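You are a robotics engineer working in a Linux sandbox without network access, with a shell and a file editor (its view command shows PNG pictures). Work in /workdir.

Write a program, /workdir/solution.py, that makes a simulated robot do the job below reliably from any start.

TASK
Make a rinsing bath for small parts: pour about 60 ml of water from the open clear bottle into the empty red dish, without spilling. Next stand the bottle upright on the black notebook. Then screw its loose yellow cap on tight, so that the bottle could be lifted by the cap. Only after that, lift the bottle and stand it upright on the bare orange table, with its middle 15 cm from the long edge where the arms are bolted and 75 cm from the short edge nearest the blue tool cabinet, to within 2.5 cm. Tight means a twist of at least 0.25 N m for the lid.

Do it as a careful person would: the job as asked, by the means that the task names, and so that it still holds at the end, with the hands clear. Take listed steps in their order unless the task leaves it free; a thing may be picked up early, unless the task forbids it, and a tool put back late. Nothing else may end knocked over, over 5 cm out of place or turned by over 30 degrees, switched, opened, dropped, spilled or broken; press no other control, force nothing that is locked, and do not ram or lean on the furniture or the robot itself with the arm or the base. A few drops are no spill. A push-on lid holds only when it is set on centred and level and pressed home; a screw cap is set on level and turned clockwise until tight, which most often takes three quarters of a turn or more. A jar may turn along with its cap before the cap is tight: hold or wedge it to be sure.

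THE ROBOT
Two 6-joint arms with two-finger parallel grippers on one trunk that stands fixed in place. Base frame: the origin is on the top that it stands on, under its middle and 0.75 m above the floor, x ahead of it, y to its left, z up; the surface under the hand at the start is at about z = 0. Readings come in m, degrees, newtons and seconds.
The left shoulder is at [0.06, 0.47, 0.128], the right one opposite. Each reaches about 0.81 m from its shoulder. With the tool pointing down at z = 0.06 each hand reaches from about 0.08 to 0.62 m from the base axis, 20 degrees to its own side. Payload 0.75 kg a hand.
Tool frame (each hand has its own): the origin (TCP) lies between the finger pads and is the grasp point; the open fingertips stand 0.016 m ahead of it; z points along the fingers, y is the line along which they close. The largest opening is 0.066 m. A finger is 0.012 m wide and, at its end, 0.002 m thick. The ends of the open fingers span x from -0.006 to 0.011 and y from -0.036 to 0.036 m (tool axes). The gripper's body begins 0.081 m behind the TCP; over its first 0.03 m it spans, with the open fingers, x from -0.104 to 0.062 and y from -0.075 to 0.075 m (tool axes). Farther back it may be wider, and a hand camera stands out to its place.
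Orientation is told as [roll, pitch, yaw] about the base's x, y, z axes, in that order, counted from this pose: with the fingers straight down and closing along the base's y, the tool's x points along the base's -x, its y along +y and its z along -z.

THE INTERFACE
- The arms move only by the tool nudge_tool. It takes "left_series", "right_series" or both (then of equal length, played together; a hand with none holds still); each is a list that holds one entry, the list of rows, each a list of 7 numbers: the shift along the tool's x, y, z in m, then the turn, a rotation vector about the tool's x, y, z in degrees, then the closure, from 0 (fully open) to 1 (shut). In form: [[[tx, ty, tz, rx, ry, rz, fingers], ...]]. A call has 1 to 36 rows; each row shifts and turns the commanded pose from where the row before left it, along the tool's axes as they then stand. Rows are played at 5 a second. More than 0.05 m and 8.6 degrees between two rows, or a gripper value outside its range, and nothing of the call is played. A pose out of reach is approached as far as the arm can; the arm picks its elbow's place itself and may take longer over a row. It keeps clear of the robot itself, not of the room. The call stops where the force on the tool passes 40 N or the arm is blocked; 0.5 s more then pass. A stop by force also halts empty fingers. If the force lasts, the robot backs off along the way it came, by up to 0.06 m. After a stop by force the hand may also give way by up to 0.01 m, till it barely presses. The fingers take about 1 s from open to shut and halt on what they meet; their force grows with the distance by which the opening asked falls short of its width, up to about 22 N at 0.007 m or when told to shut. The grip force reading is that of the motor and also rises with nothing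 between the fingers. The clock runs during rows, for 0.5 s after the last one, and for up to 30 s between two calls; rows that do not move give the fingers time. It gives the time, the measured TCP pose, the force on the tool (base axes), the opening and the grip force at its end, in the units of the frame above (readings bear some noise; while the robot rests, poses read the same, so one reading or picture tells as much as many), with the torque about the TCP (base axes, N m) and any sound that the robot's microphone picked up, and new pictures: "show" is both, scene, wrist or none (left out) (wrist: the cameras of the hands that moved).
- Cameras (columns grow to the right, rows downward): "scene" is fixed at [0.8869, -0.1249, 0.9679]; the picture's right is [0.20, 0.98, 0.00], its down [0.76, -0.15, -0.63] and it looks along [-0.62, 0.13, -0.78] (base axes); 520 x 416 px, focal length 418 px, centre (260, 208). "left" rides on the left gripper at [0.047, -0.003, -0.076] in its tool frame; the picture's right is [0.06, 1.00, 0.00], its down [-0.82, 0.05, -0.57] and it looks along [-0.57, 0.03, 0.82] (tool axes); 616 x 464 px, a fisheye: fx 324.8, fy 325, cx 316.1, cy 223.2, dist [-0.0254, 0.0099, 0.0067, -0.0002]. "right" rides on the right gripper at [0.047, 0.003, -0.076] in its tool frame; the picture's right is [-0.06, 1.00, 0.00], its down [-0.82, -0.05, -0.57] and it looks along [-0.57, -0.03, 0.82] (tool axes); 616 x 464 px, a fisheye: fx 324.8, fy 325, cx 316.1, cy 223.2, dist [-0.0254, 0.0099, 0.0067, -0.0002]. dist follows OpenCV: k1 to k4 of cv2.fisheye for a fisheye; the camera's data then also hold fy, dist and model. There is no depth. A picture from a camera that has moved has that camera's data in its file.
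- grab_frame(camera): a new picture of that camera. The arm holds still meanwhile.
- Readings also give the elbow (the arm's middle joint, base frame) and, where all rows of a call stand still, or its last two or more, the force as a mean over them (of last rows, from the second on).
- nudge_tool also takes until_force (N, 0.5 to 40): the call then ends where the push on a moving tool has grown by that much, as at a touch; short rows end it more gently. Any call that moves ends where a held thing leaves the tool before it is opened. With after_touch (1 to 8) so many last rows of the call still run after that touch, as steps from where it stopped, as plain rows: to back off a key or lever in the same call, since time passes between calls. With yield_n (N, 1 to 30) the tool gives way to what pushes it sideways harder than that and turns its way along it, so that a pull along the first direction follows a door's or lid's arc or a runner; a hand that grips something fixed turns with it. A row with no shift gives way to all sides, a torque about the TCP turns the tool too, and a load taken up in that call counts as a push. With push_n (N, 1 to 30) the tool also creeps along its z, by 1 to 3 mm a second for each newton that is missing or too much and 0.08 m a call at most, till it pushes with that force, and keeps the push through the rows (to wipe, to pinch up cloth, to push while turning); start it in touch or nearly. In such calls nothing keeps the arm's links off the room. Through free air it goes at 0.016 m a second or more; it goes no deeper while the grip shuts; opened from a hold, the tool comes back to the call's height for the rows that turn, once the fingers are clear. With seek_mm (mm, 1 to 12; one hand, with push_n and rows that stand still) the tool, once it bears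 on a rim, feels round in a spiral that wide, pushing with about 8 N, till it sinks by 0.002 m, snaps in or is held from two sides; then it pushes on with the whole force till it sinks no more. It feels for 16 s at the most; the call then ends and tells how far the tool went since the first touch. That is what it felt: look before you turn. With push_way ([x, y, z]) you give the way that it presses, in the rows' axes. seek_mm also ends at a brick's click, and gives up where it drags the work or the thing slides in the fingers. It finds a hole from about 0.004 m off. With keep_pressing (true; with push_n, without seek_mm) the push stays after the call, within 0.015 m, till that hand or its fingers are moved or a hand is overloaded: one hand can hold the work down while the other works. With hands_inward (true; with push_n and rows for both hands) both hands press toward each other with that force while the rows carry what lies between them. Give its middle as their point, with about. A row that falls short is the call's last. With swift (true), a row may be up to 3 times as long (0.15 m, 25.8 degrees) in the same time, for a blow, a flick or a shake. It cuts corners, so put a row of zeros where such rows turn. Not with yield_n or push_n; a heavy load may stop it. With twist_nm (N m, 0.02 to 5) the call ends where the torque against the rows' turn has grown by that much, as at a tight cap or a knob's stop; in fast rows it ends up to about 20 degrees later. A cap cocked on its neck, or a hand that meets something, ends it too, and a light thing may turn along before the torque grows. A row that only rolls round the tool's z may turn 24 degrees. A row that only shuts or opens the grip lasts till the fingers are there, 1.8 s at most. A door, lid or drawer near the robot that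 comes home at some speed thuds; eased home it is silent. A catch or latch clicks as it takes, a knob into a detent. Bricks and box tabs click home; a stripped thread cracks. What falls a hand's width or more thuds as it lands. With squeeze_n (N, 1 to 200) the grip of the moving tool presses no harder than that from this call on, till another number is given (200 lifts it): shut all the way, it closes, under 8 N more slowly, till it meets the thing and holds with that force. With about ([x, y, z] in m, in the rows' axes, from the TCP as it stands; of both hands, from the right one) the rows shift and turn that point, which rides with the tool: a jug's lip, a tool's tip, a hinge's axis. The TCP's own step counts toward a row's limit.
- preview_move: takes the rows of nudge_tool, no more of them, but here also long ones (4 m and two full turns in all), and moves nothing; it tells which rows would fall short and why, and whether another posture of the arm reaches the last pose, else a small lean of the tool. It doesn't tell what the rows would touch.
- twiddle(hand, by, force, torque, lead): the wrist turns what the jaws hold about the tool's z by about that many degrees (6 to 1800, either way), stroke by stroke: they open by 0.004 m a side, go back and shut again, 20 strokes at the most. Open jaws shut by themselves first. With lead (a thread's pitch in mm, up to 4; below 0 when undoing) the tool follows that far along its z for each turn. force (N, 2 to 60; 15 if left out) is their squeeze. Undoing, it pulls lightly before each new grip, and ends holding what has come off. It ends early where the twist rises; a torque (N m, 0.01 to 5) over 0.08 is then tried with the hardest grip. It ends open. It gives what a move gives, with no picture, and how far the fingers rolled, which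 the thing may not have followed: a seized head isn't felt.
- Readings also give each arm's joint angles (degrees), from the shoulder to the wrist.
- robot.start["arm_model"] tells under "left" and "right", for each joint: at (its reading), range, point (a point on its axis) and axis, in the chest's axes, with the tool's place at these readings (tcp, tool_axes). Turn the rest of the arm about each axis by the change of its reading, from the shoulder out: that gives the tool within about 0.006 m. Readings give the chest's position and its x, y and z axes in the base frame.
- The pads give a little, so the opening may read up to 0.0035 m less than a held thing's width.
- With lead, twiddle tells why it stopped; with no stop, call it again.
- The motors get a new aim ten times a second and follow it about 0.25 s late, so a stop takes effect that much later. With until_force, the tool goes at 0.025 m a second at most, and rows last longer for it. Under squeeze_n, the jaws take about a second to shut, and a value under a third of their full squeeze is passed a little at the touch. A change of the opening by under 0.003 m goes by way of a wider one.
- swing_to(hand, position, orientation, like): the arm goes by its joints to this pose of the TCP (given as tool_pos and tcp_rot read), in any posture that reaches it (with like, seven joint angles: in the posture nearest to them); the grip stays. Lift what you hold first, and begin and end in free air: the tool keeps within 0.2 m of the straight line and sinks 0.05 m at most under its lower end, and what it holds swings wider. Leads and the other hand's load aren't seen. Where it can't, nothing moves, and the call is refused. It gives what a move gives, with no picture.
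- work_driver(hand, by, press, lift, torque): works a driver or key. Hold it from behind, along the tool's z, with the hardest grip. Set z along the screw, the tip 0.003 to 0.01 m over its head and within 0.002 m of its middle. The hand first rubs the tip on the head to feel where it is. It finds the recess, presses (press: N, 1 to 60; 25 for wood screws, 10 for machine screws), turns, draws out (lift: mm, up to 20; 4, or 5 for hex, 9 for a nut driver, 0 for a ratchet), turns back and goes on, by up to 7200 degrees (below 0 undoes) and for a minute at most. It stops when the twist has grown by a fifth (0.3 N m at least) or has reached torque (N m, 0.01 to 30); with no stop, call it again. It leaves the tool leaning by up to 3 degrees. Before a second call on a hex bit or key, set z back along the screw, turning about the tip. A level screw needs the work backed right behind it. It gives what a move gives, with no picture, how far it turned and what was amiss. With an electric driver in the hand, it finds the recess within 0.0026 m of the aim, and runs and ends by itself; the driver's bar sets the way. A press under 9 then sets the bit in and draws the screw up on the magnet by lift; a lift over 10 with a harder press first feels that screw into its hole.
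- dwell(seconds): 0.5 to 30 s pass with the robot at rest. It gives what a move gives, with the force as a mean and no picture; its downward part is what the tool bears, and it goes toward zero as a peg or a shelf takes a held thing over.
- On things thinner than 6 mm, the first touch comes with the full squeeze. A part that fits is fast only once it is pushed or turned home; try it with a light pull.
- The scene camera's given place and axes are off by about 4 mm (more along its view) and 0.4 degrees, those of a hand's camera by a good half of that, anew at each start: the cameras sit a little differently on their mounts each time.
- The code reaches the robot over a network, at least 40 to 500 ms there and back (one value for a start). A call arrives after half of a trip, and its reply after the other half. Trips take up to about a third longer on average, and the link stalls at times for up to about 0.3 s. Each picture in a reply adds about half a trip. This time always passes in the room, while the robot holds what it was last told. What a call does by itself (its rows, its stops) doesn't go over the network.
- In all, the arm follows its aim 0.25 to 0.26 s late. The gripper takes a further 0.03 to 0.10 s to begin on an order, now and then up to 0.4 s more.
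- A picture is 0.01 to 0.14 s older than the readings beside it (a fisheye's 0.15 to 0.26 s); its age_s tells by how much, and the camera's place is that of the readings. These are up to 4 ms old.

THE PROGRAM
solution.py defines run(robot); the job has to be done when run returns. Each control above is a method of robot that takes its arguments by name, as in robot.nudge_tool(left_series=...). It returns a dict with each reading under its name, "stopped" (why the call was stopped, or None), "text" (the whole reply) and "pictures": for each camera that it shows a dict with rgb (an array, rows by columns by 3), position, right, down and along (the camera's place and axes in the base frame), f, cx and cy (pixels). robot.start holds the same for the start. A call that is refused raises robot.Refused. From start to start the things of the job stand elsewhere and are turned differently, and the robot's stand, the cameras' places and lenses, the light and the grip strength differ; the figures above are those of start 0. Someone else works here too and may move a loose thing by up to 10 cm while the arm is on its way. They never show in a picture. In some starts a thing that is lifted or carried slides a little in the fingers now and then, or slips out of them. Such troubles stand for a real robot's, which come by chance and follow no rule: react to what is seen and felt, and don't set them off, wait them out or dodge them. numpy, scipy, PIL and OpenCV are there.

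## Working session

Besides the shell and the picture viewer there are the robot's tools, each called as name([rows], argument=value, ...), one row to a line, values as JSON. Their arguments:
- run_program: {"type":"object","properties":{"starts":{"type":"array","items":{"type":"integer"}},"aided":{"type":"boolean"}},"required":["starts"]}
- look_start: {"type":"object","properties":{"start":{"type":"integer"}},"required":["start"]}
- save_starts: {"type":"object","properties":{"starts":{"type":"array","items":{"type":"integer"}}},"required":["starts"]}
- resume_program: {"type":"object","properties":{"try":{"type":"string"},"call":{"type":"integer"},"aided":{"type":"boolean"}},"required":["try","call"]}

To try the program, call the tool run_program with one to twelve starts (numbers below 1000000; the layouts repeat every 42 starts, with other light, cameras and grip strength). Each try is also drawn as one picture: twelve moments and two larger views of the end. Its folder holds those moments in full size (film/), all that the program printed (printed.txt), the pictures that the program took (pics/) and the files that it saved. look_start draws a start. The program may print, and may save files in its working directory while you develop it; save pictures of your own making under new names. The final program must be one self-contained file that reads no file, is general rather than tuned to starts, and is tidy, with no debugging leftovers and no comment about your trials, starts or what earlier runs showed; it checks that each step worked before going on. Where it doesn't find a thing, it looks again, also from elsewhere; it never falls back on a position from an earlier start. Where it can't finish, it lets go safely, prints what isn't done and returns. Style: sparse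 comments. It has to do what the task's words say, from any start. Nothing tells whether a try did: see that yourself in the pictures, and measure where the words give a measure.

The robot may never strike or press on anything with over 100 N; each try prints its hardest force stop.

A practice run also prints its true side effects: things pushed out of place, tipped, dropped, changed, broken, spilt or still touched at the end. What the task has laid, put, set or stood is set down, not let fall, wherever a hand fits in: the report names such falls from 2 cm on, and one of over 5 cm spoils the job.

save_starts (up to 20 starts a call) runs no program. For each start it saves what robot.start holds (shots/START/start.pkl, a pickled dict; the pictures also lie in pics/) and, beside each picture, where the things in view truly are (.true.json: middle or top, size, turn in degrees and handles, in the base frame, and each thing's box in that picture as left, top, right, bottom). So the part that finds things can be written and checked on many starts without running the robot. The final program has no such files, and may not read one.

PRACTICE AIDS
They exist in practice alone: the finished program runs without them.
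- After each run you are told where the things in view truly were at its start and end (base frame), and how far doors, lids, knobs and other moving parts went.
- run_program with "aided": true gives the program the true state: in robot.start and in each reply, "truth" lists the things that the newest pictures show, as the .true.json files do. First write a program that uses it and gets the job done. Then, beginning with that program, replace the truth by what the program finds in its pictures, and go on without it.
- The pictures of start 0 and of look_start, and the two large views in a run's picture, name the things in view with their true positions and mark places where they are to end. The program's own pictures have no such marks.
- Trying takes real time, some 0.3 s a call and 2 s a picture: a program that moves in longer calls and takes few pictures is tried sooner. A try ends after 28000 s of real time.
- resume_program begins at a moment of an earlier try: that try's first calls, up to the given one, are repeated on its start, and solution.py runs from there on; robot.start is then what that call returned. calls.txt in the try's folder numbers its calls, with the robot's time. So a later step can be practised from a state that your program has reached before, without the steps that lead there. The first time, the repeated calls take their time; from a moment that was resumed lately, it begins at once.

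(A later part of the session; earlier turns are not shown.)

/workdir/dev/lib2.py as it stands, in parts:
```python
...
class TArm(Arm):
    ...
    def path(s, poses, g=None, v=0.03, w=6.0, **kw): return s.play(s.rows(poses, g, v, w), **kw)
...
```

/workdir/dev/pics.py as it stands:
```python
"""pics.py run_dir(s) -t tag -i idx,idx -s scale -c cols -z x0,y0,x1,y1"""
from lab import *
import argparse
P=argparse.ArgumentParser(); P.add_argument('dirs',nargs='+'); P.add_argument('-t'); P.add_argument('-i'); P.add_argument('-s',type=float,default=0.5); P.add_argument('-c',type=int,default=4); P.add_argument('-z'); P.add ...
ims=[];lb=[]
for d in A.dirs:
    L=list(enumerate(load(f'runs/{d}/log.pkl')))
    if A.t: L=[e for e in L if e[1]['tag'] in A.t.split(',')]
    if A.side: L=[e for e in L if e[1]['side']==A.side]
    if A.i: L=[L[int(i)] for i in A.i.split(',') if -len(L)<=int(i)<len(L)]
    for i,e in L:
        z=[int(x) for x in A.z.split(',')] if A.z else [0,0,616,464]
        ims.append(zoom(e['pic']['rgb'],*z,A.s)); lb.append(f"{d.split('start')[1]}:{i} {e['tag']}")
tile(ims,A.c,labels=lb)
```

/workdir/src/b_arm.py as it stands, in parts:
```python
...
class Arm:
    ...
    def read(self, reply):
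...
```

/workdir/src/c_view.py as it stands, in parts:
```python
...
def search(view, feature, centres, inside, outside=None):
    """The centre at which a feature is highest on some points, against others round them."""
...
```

run_program(starts=[0,13,3,6], aided=true)

```text
start 0: the program ran to its end; ended at 685 s after 393 calls; force stops 5, the hardest at 41 N; side effects: none; picture: runs/030_start0/film.png
truly, at the start (base frame, m): water bottle middle [0.052, -0.217, 0.107], turned 144.0 degrees; red parts dish middle [0.252, -0.325, 0.023], turned -112.0 degrees; notebook middle [0.454, -0.299, 0.013], turned 166.0 degrees; table front strip top [0.04, 0.15, 0.0], turned -90.0 degrees; front port wheel middle [0.455, 0.376, 0.144], turned to -0.0 degrees (shut 0.0, open 360.0); mouse cord middle [0.387, 0.45, 0.006]; mouse scroll wheel middle [0.365, 0.244, 0.025], turned to 0.0 degrees (shut 0.0, open 360.0); rear port wheel middle [0.404, -0.09, 0.178], turned to -0.0 degrees (shut 0.0, open 360.0); lid middle [0.08, -0.3, 0.007], turned -90.0 degrees; pendant reverse key middle [0.306, 0.741, 0.033], slid to -0.0 (shut 0.0, open 0.002); pliers middle [0.29, -0.678, 0.008], turned -10.0 degrees; computer mouse middle [0.357, 0.213, 0.019], turned -106.0 degrees; small cutting mat middle [0.49, -0.276, 0.005], turned -89.0 degrees; pendant power knob middle [0.258, 0.764, 0.037], turned to 0.0 degrees (shut 0.0, open 90.0); pendant spin key middle [0.302, 0.77, 0.033], slid to -0.0 (shut 0.0, open 0.002); deck screw middle [0.609, 0.173, 0.347], turned -90.0 degrees
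truly, at the end (base frame, m): water bottle middle [0.465, -0.333, 0.125], turned 53.0 degrees; red parts dish middle [0.252, -0.325, 0.023], turned -112.0 degrees; notebook middle [0.452, -0.299, 0.013], turned 165.0 degrees; table front strip top [0.04, 0.15, 0.0], turned -90.0 degrees; lid middle [0.465, -0.333, 0.229], turned 78.0 degrees; front port wheel middle [0.455, 0.376, 0.144], turned to -0.0 degrees (shut 0.0, open 360.0); rear port wheel middle [0.404, -0.09, 0.178], turned to -0.0 degrees (shut 0.0, open 360.0); small cutting mat middle [0.49, -0.276, 0.005], turned -89.0 degrees; large cutting mat middle [0.625, -0.259, 0.002], turned -89.0 degrees; mouse cord middle [0.387, 0.45, 0.006]; deck screw middle [0.609, -0.012, 0.347], turned -90.0 degrees; red wire spool middle [0.617, -0.097, 0.046], turned -90.0 degrees; green wire spool middle [0.572, 0.375, 0.056], turned -90.0 degrees; pendant reverse key middle [0.306, 0.741, 0.033], slid to -0.0 (shut 0.0, open 0.002); battery isolator knob middle [0.8, -0.1, 0.311], turned to 90.0 degrees (shut 0.0, open 90.0); computer mouse middle [0.357, 0.213, 0.019], turned -106.0 degrees
truly, parts that move: front port wheel turns from 0 (shut) to 360 (open) degrees: -0 at the start, -0 to -0 on the way, -0 at the end; mouse scroll wheel turns from 0 (shut) to 360 (open) degrees: 0 at the start, 0 to 0 on the way, 0 at the end; rear port wheel turns from 0 (shut) to 360 (open) degrees: -0 at the start, -0 to -0 on the way, -0 at the end; pendant reverse key slides from 0 (shut) to 2 (open) mm: -0 at the start, -0 to -0 on the way, -0 at the end; pendant power knob turns from 0 (shut) to 90 (open) degrees: 0 at the start, 0 to 0 on the way, 0 at the end; pendant spin key slides from 0 (shut) to 2 (open) mm: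 -0 at the start, -0 to -0 on the way, -0 at the end; pendant forward key slides from 0 (shut) to 2 (open) mm: -0 at the start, -0 to -0 on the way, -0 at the end; drill chuck turns from 0 (shut) to 360 (open) degrees: -0 at the start, -0 to -0 on the way, -0 at the end
* take cap the fingers did not close on the cap
* take bottle the arm was stopped on its way
* take bottle the bottle is not where it was seen
* take bottle the bottle is not where it was seen
Not done: stand the bottle at its place on the table (the bottle is not where it was seen).

start 13: the program ran to its end; ended at 377 s after 211 calls; force stops 0; side effects: none; picture: runs/030_start13/film.png
truly, at the start (base frame, m): water bottle middle [0.01, -0.17, 0.107], turned 26.0 degrees; red parts dish middle [0.264, -0.432, 0.023], turned 69.0 degrees; notebook middle [0.45, -0.377, 0.013], turned -131.0 degrees; table front strip top [0.04, 0.15, 0.0], turned -90.0 degrees; front port wheel middle [0.455, 0.376, 0.144], turned to -0.0 degrees (shut 0.0, open 360.0); rear port wheel middle [0.404, -0.09, 0.178], turned to -0.0 degrees (shut 0.0, open 360.0); mouse cord middle [0.387, 0.45, 0.006]; lid middle [0.08, -0.3, 0.007], turned -90.0 degrees; mouse scroll wheel middle [0.365, 0.244, 0.025], turned to 0.0 degrees (shut 0.0, open 360.0); small cutting mat middle [0.49, -0.276, 0.005], turned -89.0 degrees; pendant reverse key middle [0.306, 0.741, 0.033], slid to -0.0 (shut 0.0, open 0.002); computer mouse middle [0.357, 0.213, 0.019], turned -106.0 degrees; pendant power knob middle [0.259, 0.764, 0.037], turned to 0.0 degrees (shut 0.0, open 90.0); pendant spin key middle [0.302, 0.77, 0.033], slid to -0.0 (shut 0.0, open 0.002); radio pendant middle [0.327, 0.774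, 0.015], turned -82.0 degrees; pendant forward key middle [0.298, 0.8, 0.033], slid to -0.0 (shut 0.0, open 0.002)
truly, at the end (base frame, m): water bottle middle [0.456, -0.375, 0.125], turned -61.0 degrees; red parts dish middle [0.264, -0.432, 0.023], turned 69.0 degrees; notebook middle [0.45, -0.377, 0.013], turned -131.0 degrees; table front strip top [0.04, 0.15, 0.0], turned -90.0 degrees; front port wheel middle [0.455, 0.376, 0.144], turned to -0.0 degrees (shut 0.0, open 360.0); lid middle [0.192, -0.25, 0.013], turned -54.0 degrees; rear port wheel middle [0.404, -0.09, 0.178], turned to -0.0 degrees (shut 0.0, open 360.0); mouse cord middle [0.387, 0.45, 0.006]; computer mouse middle [0.357, 0.213, 0.019], turned -106.0 degrees; deck screw middle [0.61, 0.173, 0.347], turned -90.0 degrees
truly, parts that move: front port wheel turns from 0 (shut) to 360 (open) degrees: -0 at the start, -0 to -0 on the way, -0 at the end; rear port wheel turns from 0 (shut) to 360 (open) degrees: -0 at the start, -0 to -0 on the way, -0 at the end; mouse scroll wheel turns from 0 (shut) to 360 (open) degrees: 0 at the start, 0 to 0 on the way, 0 at the end; pendant reverse key slides from 0 (shut) to 2 (open) mm: -0 at the start, -0 to -0 on the way, -0 at the end; pendant power knob turns from 0 (shut) to 90 (open) degrees: 0 at the start, 0 to 0 on the way, 0 at the end; pendant spin key slides from 0 (shut) to 2 (open) mm: -0 at the start, -0 to -0 on the way, -0 at the end; pendant forward key slides from 0 (shut) to 2 (open) mm: -0 at the start, -0 to -0 on the way, -0 at the end; drill chuck turns from 0 (shut) to 360 (open) degrees: -0 at the start, -0 to -0 on the way, -0 at the end
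* seat cap the bottle is not where it was seen
* seat cap the cap has slid in the fingers
** recover the arm was stopped on its way
Not done: screw the cap on tight; stand the bottle at its place on the table (the arm was stopped on its way).

start 3: the program ran to its end; ended at 615 s after 431 calls; force stops 4, the hardest at 58 N; side effects: none; picture: runs/030_start3/film.png
truly, at the start (base frame, m): water bottle middle [0.1, -0.127, 0.107], turned -123.0 degrees; red parts dish middle [0.23, -0.357, 0.023], turned -90.0 degrees; notebook middle [0.409, -0.338, 0.013], turned 121.0 degrees; table front strip top [0.04, 0.15, 0.0], turned -90.0 degrees; front port wheel middle [0.455, 0.376, 0.144], turned to -0.0 degrees (shut 0.0, open 360.0); rear port wheel middle [0.404, -0.09, 0.178], turned to -0.0 degrees (shut 0.0, open 360.0); mouse cord middle [0.387, 0.45, 0.006]; lid middle [0.08, -0.3, 0.007], turned -90.0 degrees; mouse scroll wheel middle [0.365, 0.244, 0.025], turned to 0.0 degrees (shut 0.0, open 360.0); small cutting mat middle [0.49, -0.276, 0.005], turned -89.0 degrees; green wire spool middle [0.572, 0.375, 0.056], turned -90.0 degrees; pendant reverse key middle [0.306, 0.741, 0.033], slid to -0.0 (shut 0.0, open 0.002); computer mouse middle [0.357, 0.213, 0.019], turned -106.0 degrees; pendant power knob middle [0.258, 0.764, 0.037], turned to 0.0 degrees (shut 0.0, open 90.0); pendant spin key middle [0.302, 0.77, 0.033], slid to -0.0 (shut 0.0, open 0.002); radio pendant middle [0.327, 0.774, 0.015], turned -82.0 degrees
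truly, at the end (base frame, m): water bottle middle [0.048, -0.259, 0.107], turned 102.0 degrees; red parts dish middle [0.23, -0.357, 0.023], turned -90.0 degrees; notebook middle [0.41, -0.337, 0.013], turned 120.0 degrees; table front strip top [0.04, 0.15, 0.0], turned -90.0 degrees; lid middle [0.048, -0.259, 0.21], turned 32.0 degrees; front port wheel middle [0.455, 0.376, 0.144], turned to -0.0 degrees (shut 0.0, open 360.0); rear port wheel middle [0.404, -0.09, 0.178], turned to -0.0 degrees (shut 0.0, open 360.0); mouse cord middle [0.387, 0.45, 0.006]; small cutting mat middle [0.49, -0.276, 0.005], turned -89.0 degrees; computer mouse middle [0.357, 0.213, 0.019], turned -106.0 degrees; radio pendant middle [0.327, 0.774, 0.015], turned -82.0 degrees
truly, parts that move: front port wheel turns from 0 (shut) to 360 (open) degrees: -0 at the start, -0 to -0 on the way, -0 at the end; rear port wheel turns from 0 (shut) to 360 (open) degrees: -0 at the start, -0 to -0 on the way, -0 at the end; mouse scroll wheel turns from 0 (shut) to 360 (open) degrees: 0 at the start, 0 to 0 on the way, 0 at the end; pendant reverse key slides from 0 (shut) to 2 (open) mm: -0 at the start, -0 to -0 on the way, -0 at the end; pendant power knob turns from 0 (shut) to 90 (open) degrees: 0 at the start, 0 to 0 on the way, 0 at the end; pendant spin key slides from 0 (shut) to 2 (open) mm: -0 at the start, -0 to -0 on the way, -0 at the end; pendant forward key slides from 0 (shut) to 2 (open) mm: -0 at the start, -0 to -0 on the way, -0 at the end
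* take cap the fingers did not close on the cap
* take cap the fingers did not close on the cap
* take bottle the bottle is not where it was seen
ok 58 0

start 6: the program ran to its end; ended at 599 s after 469 calls; force stops 1, the hardest at 40 N; side effects: none; picture: runs/030_start6/film.png
truly, at the start (base frame, m): water bottle middle [0.117, -0.117, 0.107], turned 84.0 degrees; red parts dish middle [0.23, -0.357, 0.023], turned -90.0 degrees; notebook middle [0.469, -0.394, 0.013], turned 23.0 degrees; table front strip top [0.04, 0.15, 0.0], turned -90.0 degrees; front port wheel middle [0.455, 0.376, 0.144], turned to -0.0 degrees (shut 0.0, open 360.0); mouse cord middle [0.387, 0.45, 0.006]; rear port wheel middle [0.404, -0.09, 0.178], turned to -0.0 degrees (shut 0.0, open 360.0); lid middle [0.08, -0.3, 0.007], turned -90.0 degrees; mouse scroll wheel middle [0.365, 0.244, 0.025], turned to 0.0 degrees (shut 0.0, open 360.0); green wire spool middle [0.572, 0.375, 0.056], turned -90.0 degrees; pendant reverse key middle [0.306, 0.741, 0.033], slid to -0.0 (shut 0.0, open 0.002); small cutting mat middle [0.49, -0.276, 0.005], turned -89.0 degrees; computer mouse middle [0.357, 0.213, 0.019], turned -106.0 degrees; pendant power knob middle [0.258, 0.764, 0.037], turned to 0.0 degrees (shut 0.0, open 90.0); pendant spin key middle [0.302, 0.77, 0.033], slid to -0.0 (shut 0.0, open 0.002); radio pendant middle [0.327, 0.774, 0.015], turned -82.0 degrees
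truly, at the end (base frame, m): water bottle middle [0.064, -0.267, 0.107], turned -26.0 degrees; red parts dish middle [0.23, -0.358, 0.023], turned -90.0 degrees; notebook middle [0.468, -0.395, 0.013], turned 22.0 degrees; table front strip top [0.04, 0.15, 0.0], turned -90.0 degrees; lid middle [0.064, -0.267, 0.21], turned 58.0 degrees; front port wheel middle [0.455, 0.376, 0.144], turned to -0.0 degrees (shut 0.0, open 360.0); mouse cord middle [0.387, 0.45, 0.006]; rear port wheel middle [0.404, -0.09, 0.178], turned to -0.0 degrees (shut 0.0, open 360.0); mouse scroll wheel middle [0.365, 0.244, 0.025], turned to 0.0 degrees (shut 0.0, open 360.0); green wire spool middle [0.572, 0.375, 0.056], turned -90.0 degrees; pendant reverse key middle [0.306, 0.741, 0.033], slid to -0.0 (shut 0.0, open 0.002); computer mouse middle [0.357, 0.213, 0.019], turned -106.0 degrees; pendant power knob middle [0.258, 0.764, 0.037], turned to 0.0 degrees (shut 0.0, open 90.0); radio pendant middle [0.327, 0.774, 0.015], turned -82.0 degrees
truly, parts that move: front port wheel turns from 0 (shut) to 360 (open) degrees: -0 at the start, -0 to -0 on the way, -0 at the end; rear port wheel turns from 0 (shut) to 360 (open) degrees: -0 at the start, -0 to -0 on the way, -0 at the end; mouse scroll wheel turns from 0 (shut) to 360 (open) degrees: 0 at the start, 0 to 0 on the way, 0 at the end; pendant reverse key slides from 0 (shut) to 2 (open) mm: -0 at the start, -0 to -0 on the way, -0 at the end; pendant power knob turns from 0 (shut) to 90 (open) degrees: 0 at the start, 0 to 0 on the way, 0 at the end; pendant spin key slides from 0 (shut) to 2 (open) mm: -0 at the start, -0 to -0 on the way, -0 at the end; pendant forward key slides from 0 (shut) to 2 (open) mm: -0 at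 the start, -0 to -0 on the way, -0 at the end; drill chuck turns from 0 (shut) to 360 (open) degrees: -0 at the start, -0 to -0 on the way, -0 at the end
* take bottle the arm was stopped on its way
* locate cap the bottle is not at its place
* take bottle the bottle has slid in the fingers
Not done: stand the bottle at its place on the table (the bottle has slid in the fingers).
```

```bash
cd /workdir; cat > dev/tw.py <<'E'
import sys,re
def parse(l):
    m=re.search(r" t (\S+) p \[(.*?)\] e \[(.*?)\] \[(.*?)\] q \[(.*?)\] F \[(.*?)\] Tz (\S+) S \[(.*?)\] lag \[(.*?)\] w (\S+) (\S+) ?(.*)",l)
    f=lambda s:[float(x) for x in s.replace(',',' ').split()]
    return dict(t=float(m[1]),p=f(m[2]),e=f(m[3]),er=f(m[4]),q=f(m[5]),F=f(m[6]),Tz=float(m[7]),S=f(m[8]),lag=f(m[9]),w=float(m[10]),g=float(m[11]),x=m[12])
def fmt(d): return f"p {' '.join('%.1f'%(x*1000) for x in d['p'])} q6 {d['q'][5]:.0f} F {' '.join('%.0f'%x for x in d['F'])} S {' '.join('%.0f'%x for x in d['S'])} Tz {d['Tz']:.2f} lag {d['lag'][5]*0.1815:.2f} {'STOP' if 'stopped' in d['x'] else ''}"
if __name__=='__main__':
  for d in sys.argv[1:]:
    print('-----',d); on=False; last=''; prev=''
    for l in open(f'runs/{d}/notes.txt'):
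        if l.startswith('== '): on=l.split()[1] in ('tighten',)
        if not on: continue
        if l.startswith('  . '):
            r=parse(l); 
            if l.startswith('  . w'): last=prev+f" | {' '.join('%.0f'%x for x in r['F'])} {r['Tz']:.2f} {r['lag'][5]*0.1815:.2f}"
            else: last=prev=fmt(r)
            if 'stopped' in r['x']: print('   ',last)
        elif l.startswith('  pic'):
            m=re.findall(r"\('(?:bottle|lid)', \[(.*?)\], (\S+), (\S+)\)",l)
            if len(m)==2 and show: print('   ',last,'| b',m[0][0][:13].replace('0.','').replace(',',''),m[0][1][:-2],m[0][2],'rel',round((float(m[1][1])-float(m[0][1])+180)%360-180))
        if l.startswith('DOWN'): show=True; print('   ',last,'idle')
        elif l.startswith(('UP','==')): show=False
        elif l.startswith(('TWIST','FAILED')): print(l.rstrip())
E
python dev/tw.py 030_start0 030_start3 030_start6
```

```text
----- 030_start0
    p 467.3 -318.9 258.5 q6 -160 F 12 3 5 S -12 -6 -24 Tz 0.02 lag -0.03  idle
    p 467.6 -318.5 252.7 q6 -160 F 11 3 5 S 10 2 -5 Tz 0.03 lag -0.05  | b 476 -319 55 0 rel 37
    p 466.5 -318.7 251.6 q6 -154 F 5 1 27 S -10 -5 8 Tz 0.22 lag 0.15  | 3 1 28 0.10 0.05 | b 475 -319 53 0 rel 32
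    p 466.3 -318.8 252.4 q6 -154 F -3 -2 1 S -10 -5 30 Tz 0.05 lag 0.02 STOP
    p 465.3 -318.9 257.4 q6 -115 F 1 1 -3 S 12 4 3 Tz 0.04 lag 0.06  idle
    p 466.0 -319.0 252.4 q6 -115 F 15 6 13 S 20 8 12 Tz 0.03 lag 0.01  | b 475 -319 53 0 rel 32
    p 465.3 -319.2 252.2 q6 -109 F 9 4 17 S 4 1 11 Tz 0.17 lag 0.18  | 8 4 17 0.06 0.11 | b 475 -32 50 0 rel 32
    p 465.3 -319.5 251.6 q6 -102 F 10 2 33 S -1 -1 23 Tz 0.27 lag 0.25  | 8 2 35 0.15 0.15 | b 474 -32 47 0 rel 29
    p 464.6 -319.7 251.2 q6 -95 F -10 -4 27 S -8 -4 27 Tz 0.34 lag 0.25  | -9 -4 28 0.17 0.09 | b 474 -321 43 0 rel 26
    p 464.4 -319.8 252.2 q6 -94 F -4 -2 -1 S -1 -0 35 Tz 0.01 lag 0.03 STOP
    p 464.6 -319.2 253.9 q6 -70 F 2 -1 -2 S 4 1 -3 Tz 0.03 lag 0.05  idle
    p 465.2 -319.2 252.2 q6 -70 F 16 6 13 S 14 5 7 Tz 0.05 lag 0.02  | b 474 -321 43 0 rel 26
    p 465.0 -318.8 252.1 q6 -63 F 16 6 16 S -5 -2 -2 Tz 0.11 lag 0.07  | 15 6 17 0.09 0.01 | b 473 -321 42 0 rel 25
    p 464.8 -319.4 251.3 q6 -58 F -5 -3 25 S -10 -5 20 Tz 0.32 lag 0.30  | -6 -2 24 0.15 0.14 | b 472 -322 35 0 rel 26
    p 463.6 -320.8 251.1 q6 -50 F -0 -0 34 S -9 -4 27 Tz 0.24 lag 0.22  | 4 0 39 0.14 0.09 | b 471 -324 28 0 rel 26
    p 463.6 -320.8 252.5 q6 -48 F -4 -2 -2 S -1 -4 33 Tz -0.06 lag 1.19 STOP
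----- 030_start3
    p 402.5 -328.5 258.8 q6 -164 F 14 7 8 S -2 -0 -11 Tz 0.01 lag -0.01  idle
    p 402.9 -328.2 256.7 q6 -164 F 15 5 10 S 8 4 1 Tz 0.04 lag -0.03  | b 398 -327 90 0 rel -61
    p 402.9 -329.2 256.4 q6 -157 F 9 4 24 S -1 -1 12 Tz 0.21 lag 0.13  | 9 4 25 0.10 0.04 | b 398 -328 86 0 rel -63
    p 402.6 -329.7 256.2 q6 -151 F -1 -2 27 S -6 -2 21 Tz 0.32 lag 0.18  | -1 -1 27 0.14 0.07 | b 398 -328 84 0 rel -68
    p 402.1 -329.9 256.1 q6 -144 F -2 -2 31 S -6 -3 26 Tz 0.36 lag 0.23  | 0 -0 35 0.21 0.07 | b 397 -328 79 0 rel -70
    p 402.4 -330.1 256.4 q6 -143 F -2 -2 0 S -8 -3 28 Tz -0.03 lag 0.02 STOP
    p 402.4 -329.3 255.0 q6 -118 F 4 1 4 S 3 1 3 Tz 0.11 lag 0.08  idle
    p 403.3 -329.2 254.7 q6 -118 F 11 4 16 S 31 13 31 Tz 0.06 lag 0.02  | b 398 -328 73 0 rel -70
    p 402.6 -330.2 254.7 q6 -112 F 8 3 2 S 13 5 4 Tz 0.08 lag 0.09  | 8 4 2 0.08 0.07 | b 398 -329 66 0 rel -70
    p 402.2 -330.3 254.4 q6 -105 F 6 1 15 S 8 2 16 Tz 0.18 lag 0.17  | 5 1 15 0.15 0.10 | b 398 -329 59 0 rel -69
    p 402.1 -330.0 254.1 q6 -98 F 3 0 21 S 6 2 22 Tz 0.23 lag 0.15  | 1 -0 19 0.14 0.10 | b 398 -329 53 0 rel -70
    p 401.8 -330.0 253.9 q6 -91 F -6 -4 15 S 7 2 28 Tz 0.27 lag 0.16  | -5 -3 16 0.14 0.08 | b 397 -329 46 0 rel -70
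    p 402.1 -329.9 253.6 q6 -84 F 2 1 26 S 6 2 30 Tz 0.27 lag 0.22  | 3 2 30 0.12 0.14 | b 397 -329 40 0 rel -70
    p 396.5 -332.0 256.8 q6 -73 F 14 6 8 S 8 4 -0 Tz 0.03 lag 0.04  idle
    p 396.1 -332.2 256.8 q6 -73 F 12 6 12 S 15 6 12 Tz 0.04 lag 0.02  | b 392 -331 39 0 rel -70
    p 396.1 -332.6 256.8 q6 -66 F 8 2 8 S 12 4 12 Tz 0.06 lag 0.15  | 5 2 7 0.04 0.07 | b 391 -331 38 0 rel -69
    p 395.5 -333.5 256.7 q6 -59 F 9 3 21 S 10 4 20 Tz 0.13 lag 0.13  | 8 2 20 0.09 0.07 | b 39 -331 36 0 rel -70
    p 395.0 -333.8 256.5 q6 -53 F 2 -0 24 S 7 2 26 Tz 0.24 lag 0.20  | 3 -1 23 0.11 0.11 | b 39 -33  32 0 rel -69
    p 394.7 -334.2 256.2 q6 -46 F 1 -2 26 S 4 1 28 Tz 0.25 lag 0.18  | -1 -2 26 0.14 0.07 | b 389 -33 29 0 rel -70
    p 394.3 -334.1 256.2 q6 -39 F -4 -3 27 S 2 -0 31 Tz 0.28 lag 0.25  | -4 -2 27 0.09 0.10 | b 389 -329 25 0 rel -70
----- 030_start6
    p 462.4 -395.4 265.1 q6 -160 F 4 0 -2 S 30 5 12 Tz 0.07 lag 0.04  idle
    p 462.4 -395.3 258.8 q6 -160 F 17 3 13 S 58 10 39 Tz 0.04 lag 0.03  | b 469 -391 -79 0 rel 96
    p 461.1 -395.6 263.2 q6 -153 F 9 1 -1 S 26 4 9 Tz 0.06 lag 0.01  | 7 0 -0 0.03 0.01 | b 469 -391 -79 0 rel 96
    p 460.1 -396.3 258.3 q6 -147 F 8 1 19 S 14 2 19 Tz 0.18 lag 0.12  | 7 1 18 0.12 0.05 | b 469 -392 -85 0 rel 95
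    p 459.9 -396.7 257.7 q6 -140 F -3 -1 25 S 10 1 32 Tz 0.29 lag 0.21  | -3 -1 25 0.19 0.12 | b 469 -393 -86 0 rel 90
    p 459.8 -396.8 257.5 q6 -134 F 5 0 37 S 12 1 37 Tz 0.37 lag 0.25  | 5 -0 36 0.19 0.14 | b 468 -393 -90 0 rel 87
    p 459.8 -396.8 257.3 q6 -127 F -3 -1 35 S 10 1 41 Tz 0.38 lag 0.30  | -3 -1 34 0.25 0.13 | b 468 -393 -93 0 rel 83
    p 462.7 -398.6 260.9 q6 -116 F 4 1 -2 S 32 6 14 Tz 0.03 lag 0.04  idle
    p 462.5 -398.8 258.7 q6 -116 F 17 4 11 S 36 7 20 Tz -0.01 lag 0.03  | b 468 -393 -94 0 rel 84
    p 462.5 -398.6 258.7 q6 -109 F 12 3 16 S 26 5 22 Tz 0.09 lag 0.10  | 11 3 15 0.07 0.06 | b 468 -394 -94 0 rel 83
    p 462.0 -397.6 258.3 q6 -102 F 9 2 24 S 17 4 27 Tz 0.18 lag 0.10  | 8 2 25 0.10 0.02 | b 468 -395 -95 0 rel 83
    p 461.8 -397.2 258.0 q6 -95 F -1 1 26 S 14 4 34 Tz 0.22 lag 0.17  | -1 1 25 0.13 0.08 | b 468 -395 -97 0 rel 84
    p 461.9 -397.3 257.8 q6 -88 F 0 2 31 S 16 4 39 Tz 0.25 lag 0.19  | 0 3 30 0.13 0.08 | b 468 -396 -99 0 rel 83
    p 461.9 -397.4 257.9 q6 -82 F -1 1 30 S 13 3 38 Tz 0.30 lag 0.23  | -1 2 28 0.13 0.10 | b 468 -397 -101 1 rel 83
    p 461.0 -402.2 263.6 q6 -70 F 3 0 -2 S 18 2 5 Tz 0.06 lag -0.01  idle
    p 461.2 -402.1 258.5 q6 -70 F 17 2 12 S 36 6 22 Tz 0.01 lag -0.03  | b 468 -397 -102 0 rel 84
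    p 460.9 -402.3 258.3 q6 -64 F 12 1 8 S 19 3 11 Tz 0.11 lag 0.08  | 10 1 7 0.06 0.06 | b 467 -397 -105 0 rel 83
    p 459.6 -403.5 257.8 q6 -57 F 5 -1 20 S 6 0 20 Tz 0.12 lag 0.14  | 3 -0 20 0.05 0.10 | b 466 -399 -112 0 rel 84
    p 459.5 -403.7 257.3 q6 -51 F -6 -3 24 S 6 0 30 Tz 0.36 lag 0.23  | -5 -3 25 0.17 0.12 | b 466 -399 -118 0 rel 83
    p 459.2 -404.0 257.2 q6 -44 F -3 -1 30 S 5 -0 33 Tz 0.34 lag 0.31  | -2 -2 30 0.24 0.19 | b 466 -399 -125 0 rel 84
    p 459.2 -403.6 257.1 q6 -37 F 1 -2 36 S 4 -0 35 Tz 0.38 lag 0.34  | 1 -1 36 0.19 0.21 | b 466 -399 -132 0 rel 84
```

```bash
cd /workdir; cat > dev/f.py <<'E'
"""f.py run nth before : lines before the nth FAILED"""
import sys,re
sys.path.insert(0,'dev'); from tw import parse
d=sys.argv[1]; L=open(f'runs/{d}/notes.txt').read().split('\n')
pat=sys.argv[4] if len(sys.argv)>4 else 'FAILED'
idx=[i for i,l in enumerate(L) if l.startswith(pat)]
i=idx[int(sys.argv[2])]; a,b=(sys.argv[3].split(',')+['0'])[:2]
for l in L[max(i-int(a),0):i+1+int(b)]:
    if l.startswith('  . '):
        r=parse(l); f=lambda v,s='%.0f':' '.join(s%x for x in v)
        print(f" {l.split()[1]}{l.split()[2]} t{r['t']:.0f} p {f([x*1000 for x in r['p']],'%.1f')} e {f(r['e'])} F {f(r['F'])} w {r['w']*1000:.1f} g{r['g']:.0f} {r['x'][:70]}")
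    else: print(re.sub(r'  +',' ',l).replace("'",'')[:130])
E
python dev/f.py 030_start0 0 14,3; python dev/f.py 030_start3 0 12,3;  python dev/f.py 030_start3 1 8,3
```

```text
 3r t320 p 72.1 -300.3 17.6 e -0 1 0 F 0 -1 8 w 66.4 g0 
 1r t322 p 72.1 -300.8 16.7 e -0 1 1 F 1 -2 7 w 66.4 g0 
 1r t323 p 72.1 -301.0 16.3 e -0 1 1 F 0 -4 7 w 66.4 g0 
 1r t324 p 72.0 -300.9 16.3 e -0 1 1 F 3 -5 7 w 65.8 g0 
 1r t325 p 72.1 -300.8 16.3 e -0 1 1 F 3 -4 14 w 65.7 g0 
 1r t326 p 72.1 -300.8 16.3 e -0 1 1 F 1 -8 13 w 65.7 g0 
 1r t327 p 72.2 -300.7 16.3 e -0 1 1 F 2 -8 14 w 65.8 g0 
 1r t329 p 72.0 -300.1 16.1 e -0 0 2 F -1 -5 15 w 65.8 g0 
 1r t330 p 71.9 -300.1 16.1 e 0 0 2 F 0 -5 18 w 65.7 g0 
 1r t331 p 71.7 -299.9 16.2 e 0 0 1 F 4 -7 24 w 65.4 g0 
 pic 44 right (bottle, [0.459, -0.32, 0.125], 72.0, 0) (lid, [0.08, -0.3, 0.007], -90.0, 0)
 cap [ 0.0725 -0.2996 -0.0001] 1.0 0.93
cap in hand [0.0007 0.0001 0.0163]
 1r t333 p 71.0 -298.3 16.6 e 1 -1 1 F -0 0 -2 w 50.4 g0 stopped in row 1 (right hand): the force on the tool passed its limit 
FAILED the fingers did not close on the cap
 pic 45 right (bottle, [0.459, -0.32, 0.125], 72.0, 0) (lid, [0.078, -0.3, 0.007], -90.0, 0)
== recover
 1r t335 p 69.9 -298.5 16.6 e 1 0 0 F 1 4 3 w 66.0 g0 
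 9r t255 p 84.0 -300.2 66.1 e 1 0 4 F -0 -2 0 w 66.0 g0 
 pic 41 right (bottle, [0.412, -0.343, 0.125], 174.0, 0) (lid, [0.08, -0.3, 0.007], -90.0, 0)
 cap [ 0.0845 -0.2936 0.0007] 1.0 1.0
pinpoint [ 0.0843 -0.2955 0.0008 0.0018 0. ] [0.0002]
 4r t256 p 85.1 -295.1 39.6 e -1 -0 2 F -2 -0 8 w 66.0 g0 
 3r t258 p 84.8 -295.7 30.5 e -0 0 2 F -1 1 8 w 66.0 g0 
 3r t259 p 84.8 -296.0 26.1 e -0 1 -1 F -0 0 8 w 66.0 g0 
 3r t260 p 84.3 -295.1 22.0 e 0 -0 -3 F 2 -8 37 w 65.5 g0 
 pic 42 right (bottle, [0.412, -0.343, 0.125], 174.0, 0) (lid, [0.08, -0.3, 0.007], -90.0, 0)
 cap [ 0.084 -0.2947 0.0004] 1.0 0.99
cap in hand [-0.0002 0.0008 0.0211]
 1r t262 p 84.7 -295.0 22.6 e -0 -0 -3 F 11 -6 19 w 45.4 g0 stopped in row 1 (right hand): the force on the tool passed its limit 
FAILED the fingers did not close on the cap
 pic 43 right (bottle, [0.412, -0.343, 0.125], 174.0, 0) (lid, [0.075, -0.299, 0.007], -90.0, 0)
== recover
 1r t264 p 80.0 -294.2 22.7 e 5 -1 -0 F -1 1 -2 w 66.0 g0 
 3r t295 p 78.3 -294.6 25.8 e 0 -0 -0 F 0 1 8 w 66.0 g0 
 3r t296 p 78.2 -294.7 22.2 e 1 -0 -3 F 1 -9 32 w 65.6 g0 
 1r t297 p 78.2 -294.7 22.1 e 1 -0 -3 F 2 -7 34 w 65.6 g0 
 1r t298 p 78.3 -294.7 22.1 e 0 -0 -3 F -1 -7 34 w 65.9 g0 
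 pic 51 right (bottle, [0.412, -0.343, 0.125], 174.0, 0) (lid, [0.075, -0.299, 0.007], -90.0, 0)
 cap [ 0.0783 -0.2937 0.0007] 1.0 0.99
cap in hand [-0.0004 0.0004 0.0209]
 1r t299 p 78.8 -294.7 22.8 e -0 -0 -4 F 11 -5 10 w 50.9 g0 stopped in row 1 (right hand): the force on the tool passed its limit 
FAILED the fingers did not close on the cap
 pic 52 right (bottle, [0.412, -0.343, 0.125], 174.0, 0) (lid, [0.071, -0.299, 0.007], -91.0, 0)
== recover
 1r t301 p 74.3 -294.3 22.8 e 4 -0 -0 F -1 0 -1 w 65.9 g0 
```

```bash
cd /workdir; python dev/f.py 030_start13 0 12,3; python dev/f.py 030_start13 1 14,12; python dev/pics.py 030_start13 -i=-7,-5,-4,-3,-2,-1 -s 0.7 -c 3
```

```text
 9r t293 p 60.7 -297.8 292.6 e 5 -2 7 F 2 -6 -11 w 30.2 g22 
 pic 47 right (bottle, [0.456, -0.375, 0.125], -61.0, 0) (lid, [0.074, -0.302, 0.28], -89.0, 2)
 cap [ 0.0598 -0.2979 0.2735] 0.75 0.91
SEE CAP [ 0.1 -0. 20. ]
== seat cap
 22r t298 p 435.4 -364.0 281.8 e 2 -4 4 F -16 -4 -10 w 30.2 g22 
 1r t299 p 438.5 -367.8 285.1 e -1 -1 1 F -15 -3 -12 w 30.2 g22 
 pic 48 right (bottle, [0.456, -0.375, 0.125], -61.0, 0) (lid, [0.452, -0.376, 0.274], 115.0, 2)
 cap [ 0.4393 -0.3683 0.2664] 0.75 0.94
SEE CAP [ 0. 0.1 20.3]
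 pic 49 right (bottle, [0.456, -0.375, 0.125], -61.0, 0) (lid, [0.452, -0.376, 0.274], 115.0, 2)
 ring search [ 0.4412 -0.3645 0.2225] 0.022
FAILED the bottle is not where it was seen
 pic 50 right (bottle, [0.456, -0.375, 0.125], -61.0, 0) (lid, [0.452, -0.376, 0.274], 115.0, 2)
== recover
 1r t301 p 439.0 -368.1 286.7 e -2 -0 -1 F -5 -0 -2 w 30.2 g22 
 6r t361 p 67.9 -297.7 51.7 e 1 6 8 F -1 0 -11 w 30.3 g21 
 pic 60 right (bottle, [0.456, -0.375, 0.125], -61.0, 0) (lid, [0.082, -0.299, 0.042], -91.0, 2)
 cap [ 0.0675 -0.2976 0.0352] 0.74 0.92
SEE CAP [-0.5 -0.1 17.1]
 9r t364 p 64.4 -290.8 292.7 e 4 -1 7 F -0 -7 -10 w 30.3 g22 
 pic 61 right (bottle, [0.456, -0.375, 0.125], -61.0, 0) (lid, [0.078, -0.294, 0.28], -91.0, 1)
 cap [ 0.0638 -0.2902 0.2726] 0.75 0.91
SEE CAP [-0.6 -0.1 21.1]
== seat cap
 22r t369 p 433.6 -365.5 282.0 e 4 -4 4 F -15 -3 -11 w 30.4 g22 
 1r t370 p 439.4 -370.8 286.4 e -1 1 -0 F -16 -4 -13 w 30.4 g22 
 pic 62 right (bottle, [0.456, -0.375, 0.125], -61.0, 0) (lid, [0.453, -0.379, 0.27], 120.0, 0)
 cap [ 0.44 -0.3721 0.2621] 0.76 0.95
SEE CAP [-0.5 -0.2 24.2]
FAILED the cap has slid in the fingers
 pic 63 right (bottle, [0.456, -0.375, 0.125], -61.0, 0) (lid, [0.453, -0.379, 0.27], 120.0, 0)
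== recover
 1r t372 p 439.8 -370.9 286.7 e -2 1 -1 F -14 -5 -11 w 30.4 g22 
 2r t373 p 439.7 -370.9 300.1 e -2 1 -0 F -17 -5 -13 w 30.4 g22 
 27r t377 p 149.9 -247.6 312.7 e -81 -44 -143 F -3 -8 -11 w 0.0 g18 stopped in row 18 (right hand): the held thing left the tool; the comm
FAILED the arm was stopped on its way
```

View /workdir/dev/v.png

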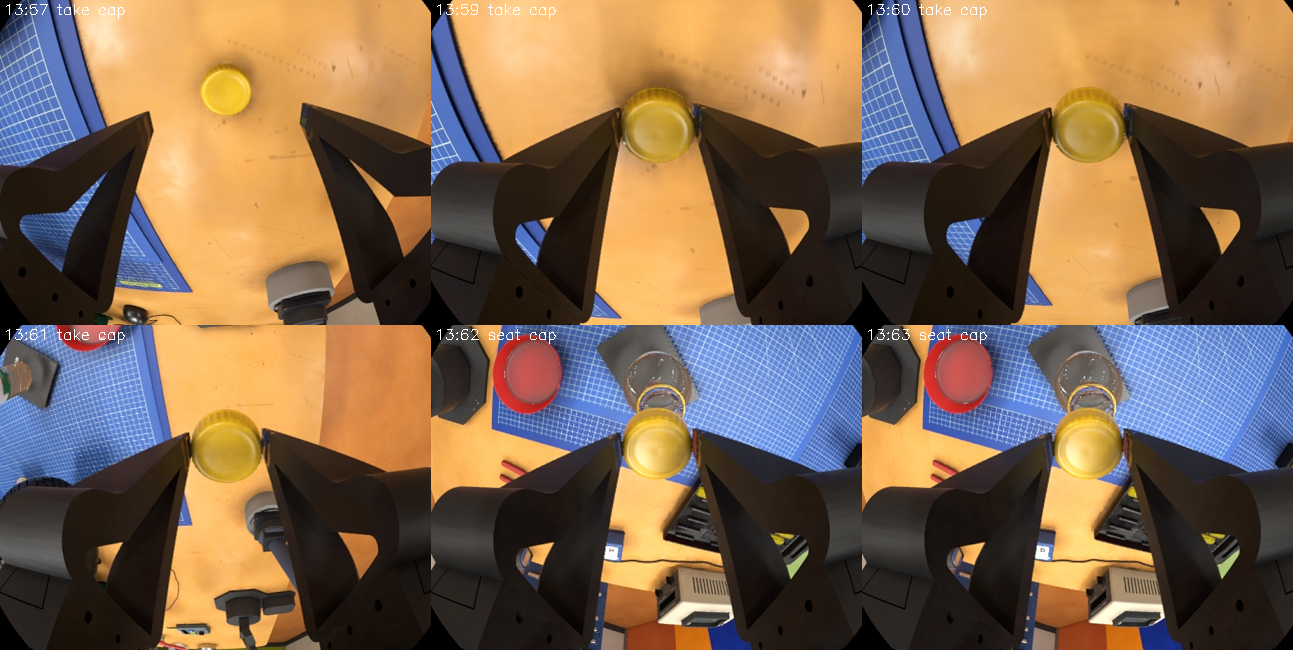

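```bash
cd /workdir; python dev/f.py 030_start0 1 12,2; echo;  python dev/f.py 030_start0 2 5,0; echo; python dev/f.py 030_start3 2 9,1; echo;  python dev/f.py 030_start6 0 10,1; grep -h "END" runs/030_start*/notes.txt; python dev/pics.py 030_start0 030_start3 030_start6 -t "take bottle" -i=-8,-7,-2,-1 -s 0.55 -c 4
```

```text
 5r t629 p 426.6 -391.1 251.6 e 1 0 -4 F 0 -2 6 w 49.1 g0 
 1r t630 p 427.1 -391.2 247.3 e 0 0 0 F 0 -3 6 w 49.1 g0 
 pic 90 right (bottle, [0.471, -0.324, 0.125], 28.0, 0) (lid, [0.471, -0.324, 0.229], 53.0, 0)
 bar [ 0.4625 -0.3253 0.2302] [-5.7181 2.1056 1.6767] [8.8 6.3]
 6r t633 p 460.9 -322.2 243.5 e 4 2 4 F -11 -1 -2 w 49.1 g0 
 1r t634 p 465.9 -319.6 247.0 e -1 -1 0 F -12 -0 -1 w 49.1 g0 
 pic 91 right (bottle, [0.471, -0.324, 0.125], 28.0, 0) (lid, [0.471, -0.324, 0.229], 53.0, 0)
 bar [ 0.4624 -0.325 0.2307] [-5.45 -0.1009 2.1535] [6.6 3.8]
 10r t638 p 468.4 -318.9 177.0 e -5 -4 -8 F 0 0 9 w 50.3 g2 
 1r t639 p 465.9 -321.6 174.5 e -2 -1 -6 F 5 2 12 w 51.2 g5 
 1r t640 p 464.8 -322.3 172.1 e -1 -0 -4 F 8 3 16 w 52.4 g6 
 12r t643 p 468.6 -320.4 166.2 e -5 -2 -70 F -1 2 2 w 54.8 g16 stopped in row 8 (right hand): the force on the tool passed its limit 
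FAILED the arm was stopped on its way
 pic 92 right (bottle, [0.473, -0.326, 0.126], 26.0, 1) (lid, [0.475, -0.327, 0.229], 52.0, 1)
== recover

 6r t662 p 456.0 -330.4 241.0 e 3 -1 6 F -11 -2 -1 w 66.0 g0 
 1r t663 p 459.3 -329.7 245.9 e -1 -1 2 F -10 0 -2 w 66.0 g0 
 1r t664 p 460.6 -330.6 248.1 e -2 -0 -1 F -4 1 -1 w 66.0 g0 
 pic 95 right (bottle, [0.465, -0.333, 0.125], 53.0, 0) (lid, [0.465, -0.333, 0.229], 78.0, 0)
 bar [ 0.4902 -0.3296 0.2668] [ 18.3356 -25.6958 38.3138] [7.4 2.8]
FAILED the bottle is not where it was seen

 12r t538 p 349.0 -419.4 309.3 e 2 -0 -1 F 10 -4 3 w 48.5 g0 
 5r t539 p 355.5 -401.0 256.8 e 5 -1 -8 F -1 -2 6 w 48.5 g0 
 1r t540 p 360.1 -400.8 248.2 e 1 -1 1 F -1 -2 7 w 48.5 g0 
 pic 103 right (bottle, [0.389, -0.33, 0.125], 25.0, 0) (lid, [0.389, -0.33, 0.229], -45.0, 0)
 bar [ 0.3946 -0.3278 0.2294] [1.0635 4.1978 1.2659] [12.2 9.6]
 6r t542 p 390.9 -328.6 243.9 e 3 -0 5 F -10 -1 -3 w 48.5 g0 
 1r t543 p 395.2 -328.2 248.9 e -1 -1 0 F -10 3 -4 w 48.5 g0 
 pic 104 right (bottle, [0.389, -0.33, 0.125], 25.0, 0) (lid, [0.389, -0.33, 0.229], -45.0, 0)
 bar [ 0.5249 -0.2646 0.1819] [122.3421 -79.3342 -46.279 ] [0. 5.7]
FAILED the bottle is not where it was seen
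 pic 105 right (bottle, [0.389, -0.33, 0.125], 25.0, 0) (lid, [0.389, -0.33, 0.229], -45.0, 0)

 1r t493 p 399.1 -469.8 250.4 e 2 -1 4 F -8 4 -1 w 49.8 g0 
 1r t494 p 401.5 -471.4 254.2 e -1 0 0 F -8 6 -3 w 49.8 g0 
 pic 91 right (bottle, [0.466, -0.399, 0.125], -132.0, 0) (lid, [0.466, -0.399, 0.229], -49.0, 0)
 bar [ 0.4624 -0.4016 0.2331] [12.8452 0.2901 -1.9348] [10.8 8.8]
 6r t496 p 454.2 -410.1 254.2 e -0 -1 0 F -11 2 -2 w 49.8 g0 
 pic 92 right (bottle, [0.466, -0.399, 0.125], -132.0, 0) (lid, [0.466, -0.399, 0.229], -49.0, 0)
 bar [ 0.461 -0.4004 0.233 ] [12.811 2.3344 -2.0409] [6.9 3.5]
 10r t498 p 462.2 -402.9 185.5 e -6 -2 -10 F 0 -0 10 w 50.6 g2 
 1r t500 p 459.3 -404.4 178.6 e -3 -1 -4 F -8 2 2 w 55.6 g21 stopped in row 1 (right hand): the held thing left the tool; the comma
 13r t502 p 469.8 -402.7 177.7 e -13 -2 -75 F -0 1 2 w 53.6 g22 stopped in row 11 (right hand): the force on the tool passed its limit
FAILED the arm was stopped on its way
 pic 93 right (bottle, [0.473, -0.4, 0.126], -133.0, 3) (lid, [0.478, -0.401, 0.23], -50.0, 3)
END [ 0.0553 -0.2605  0.    ] [ 0.0546 -0.2552  0.    ]
END [ 0.0675 -0.2665  0.    ] [ 0.0504 -0.254   0.    ]
```

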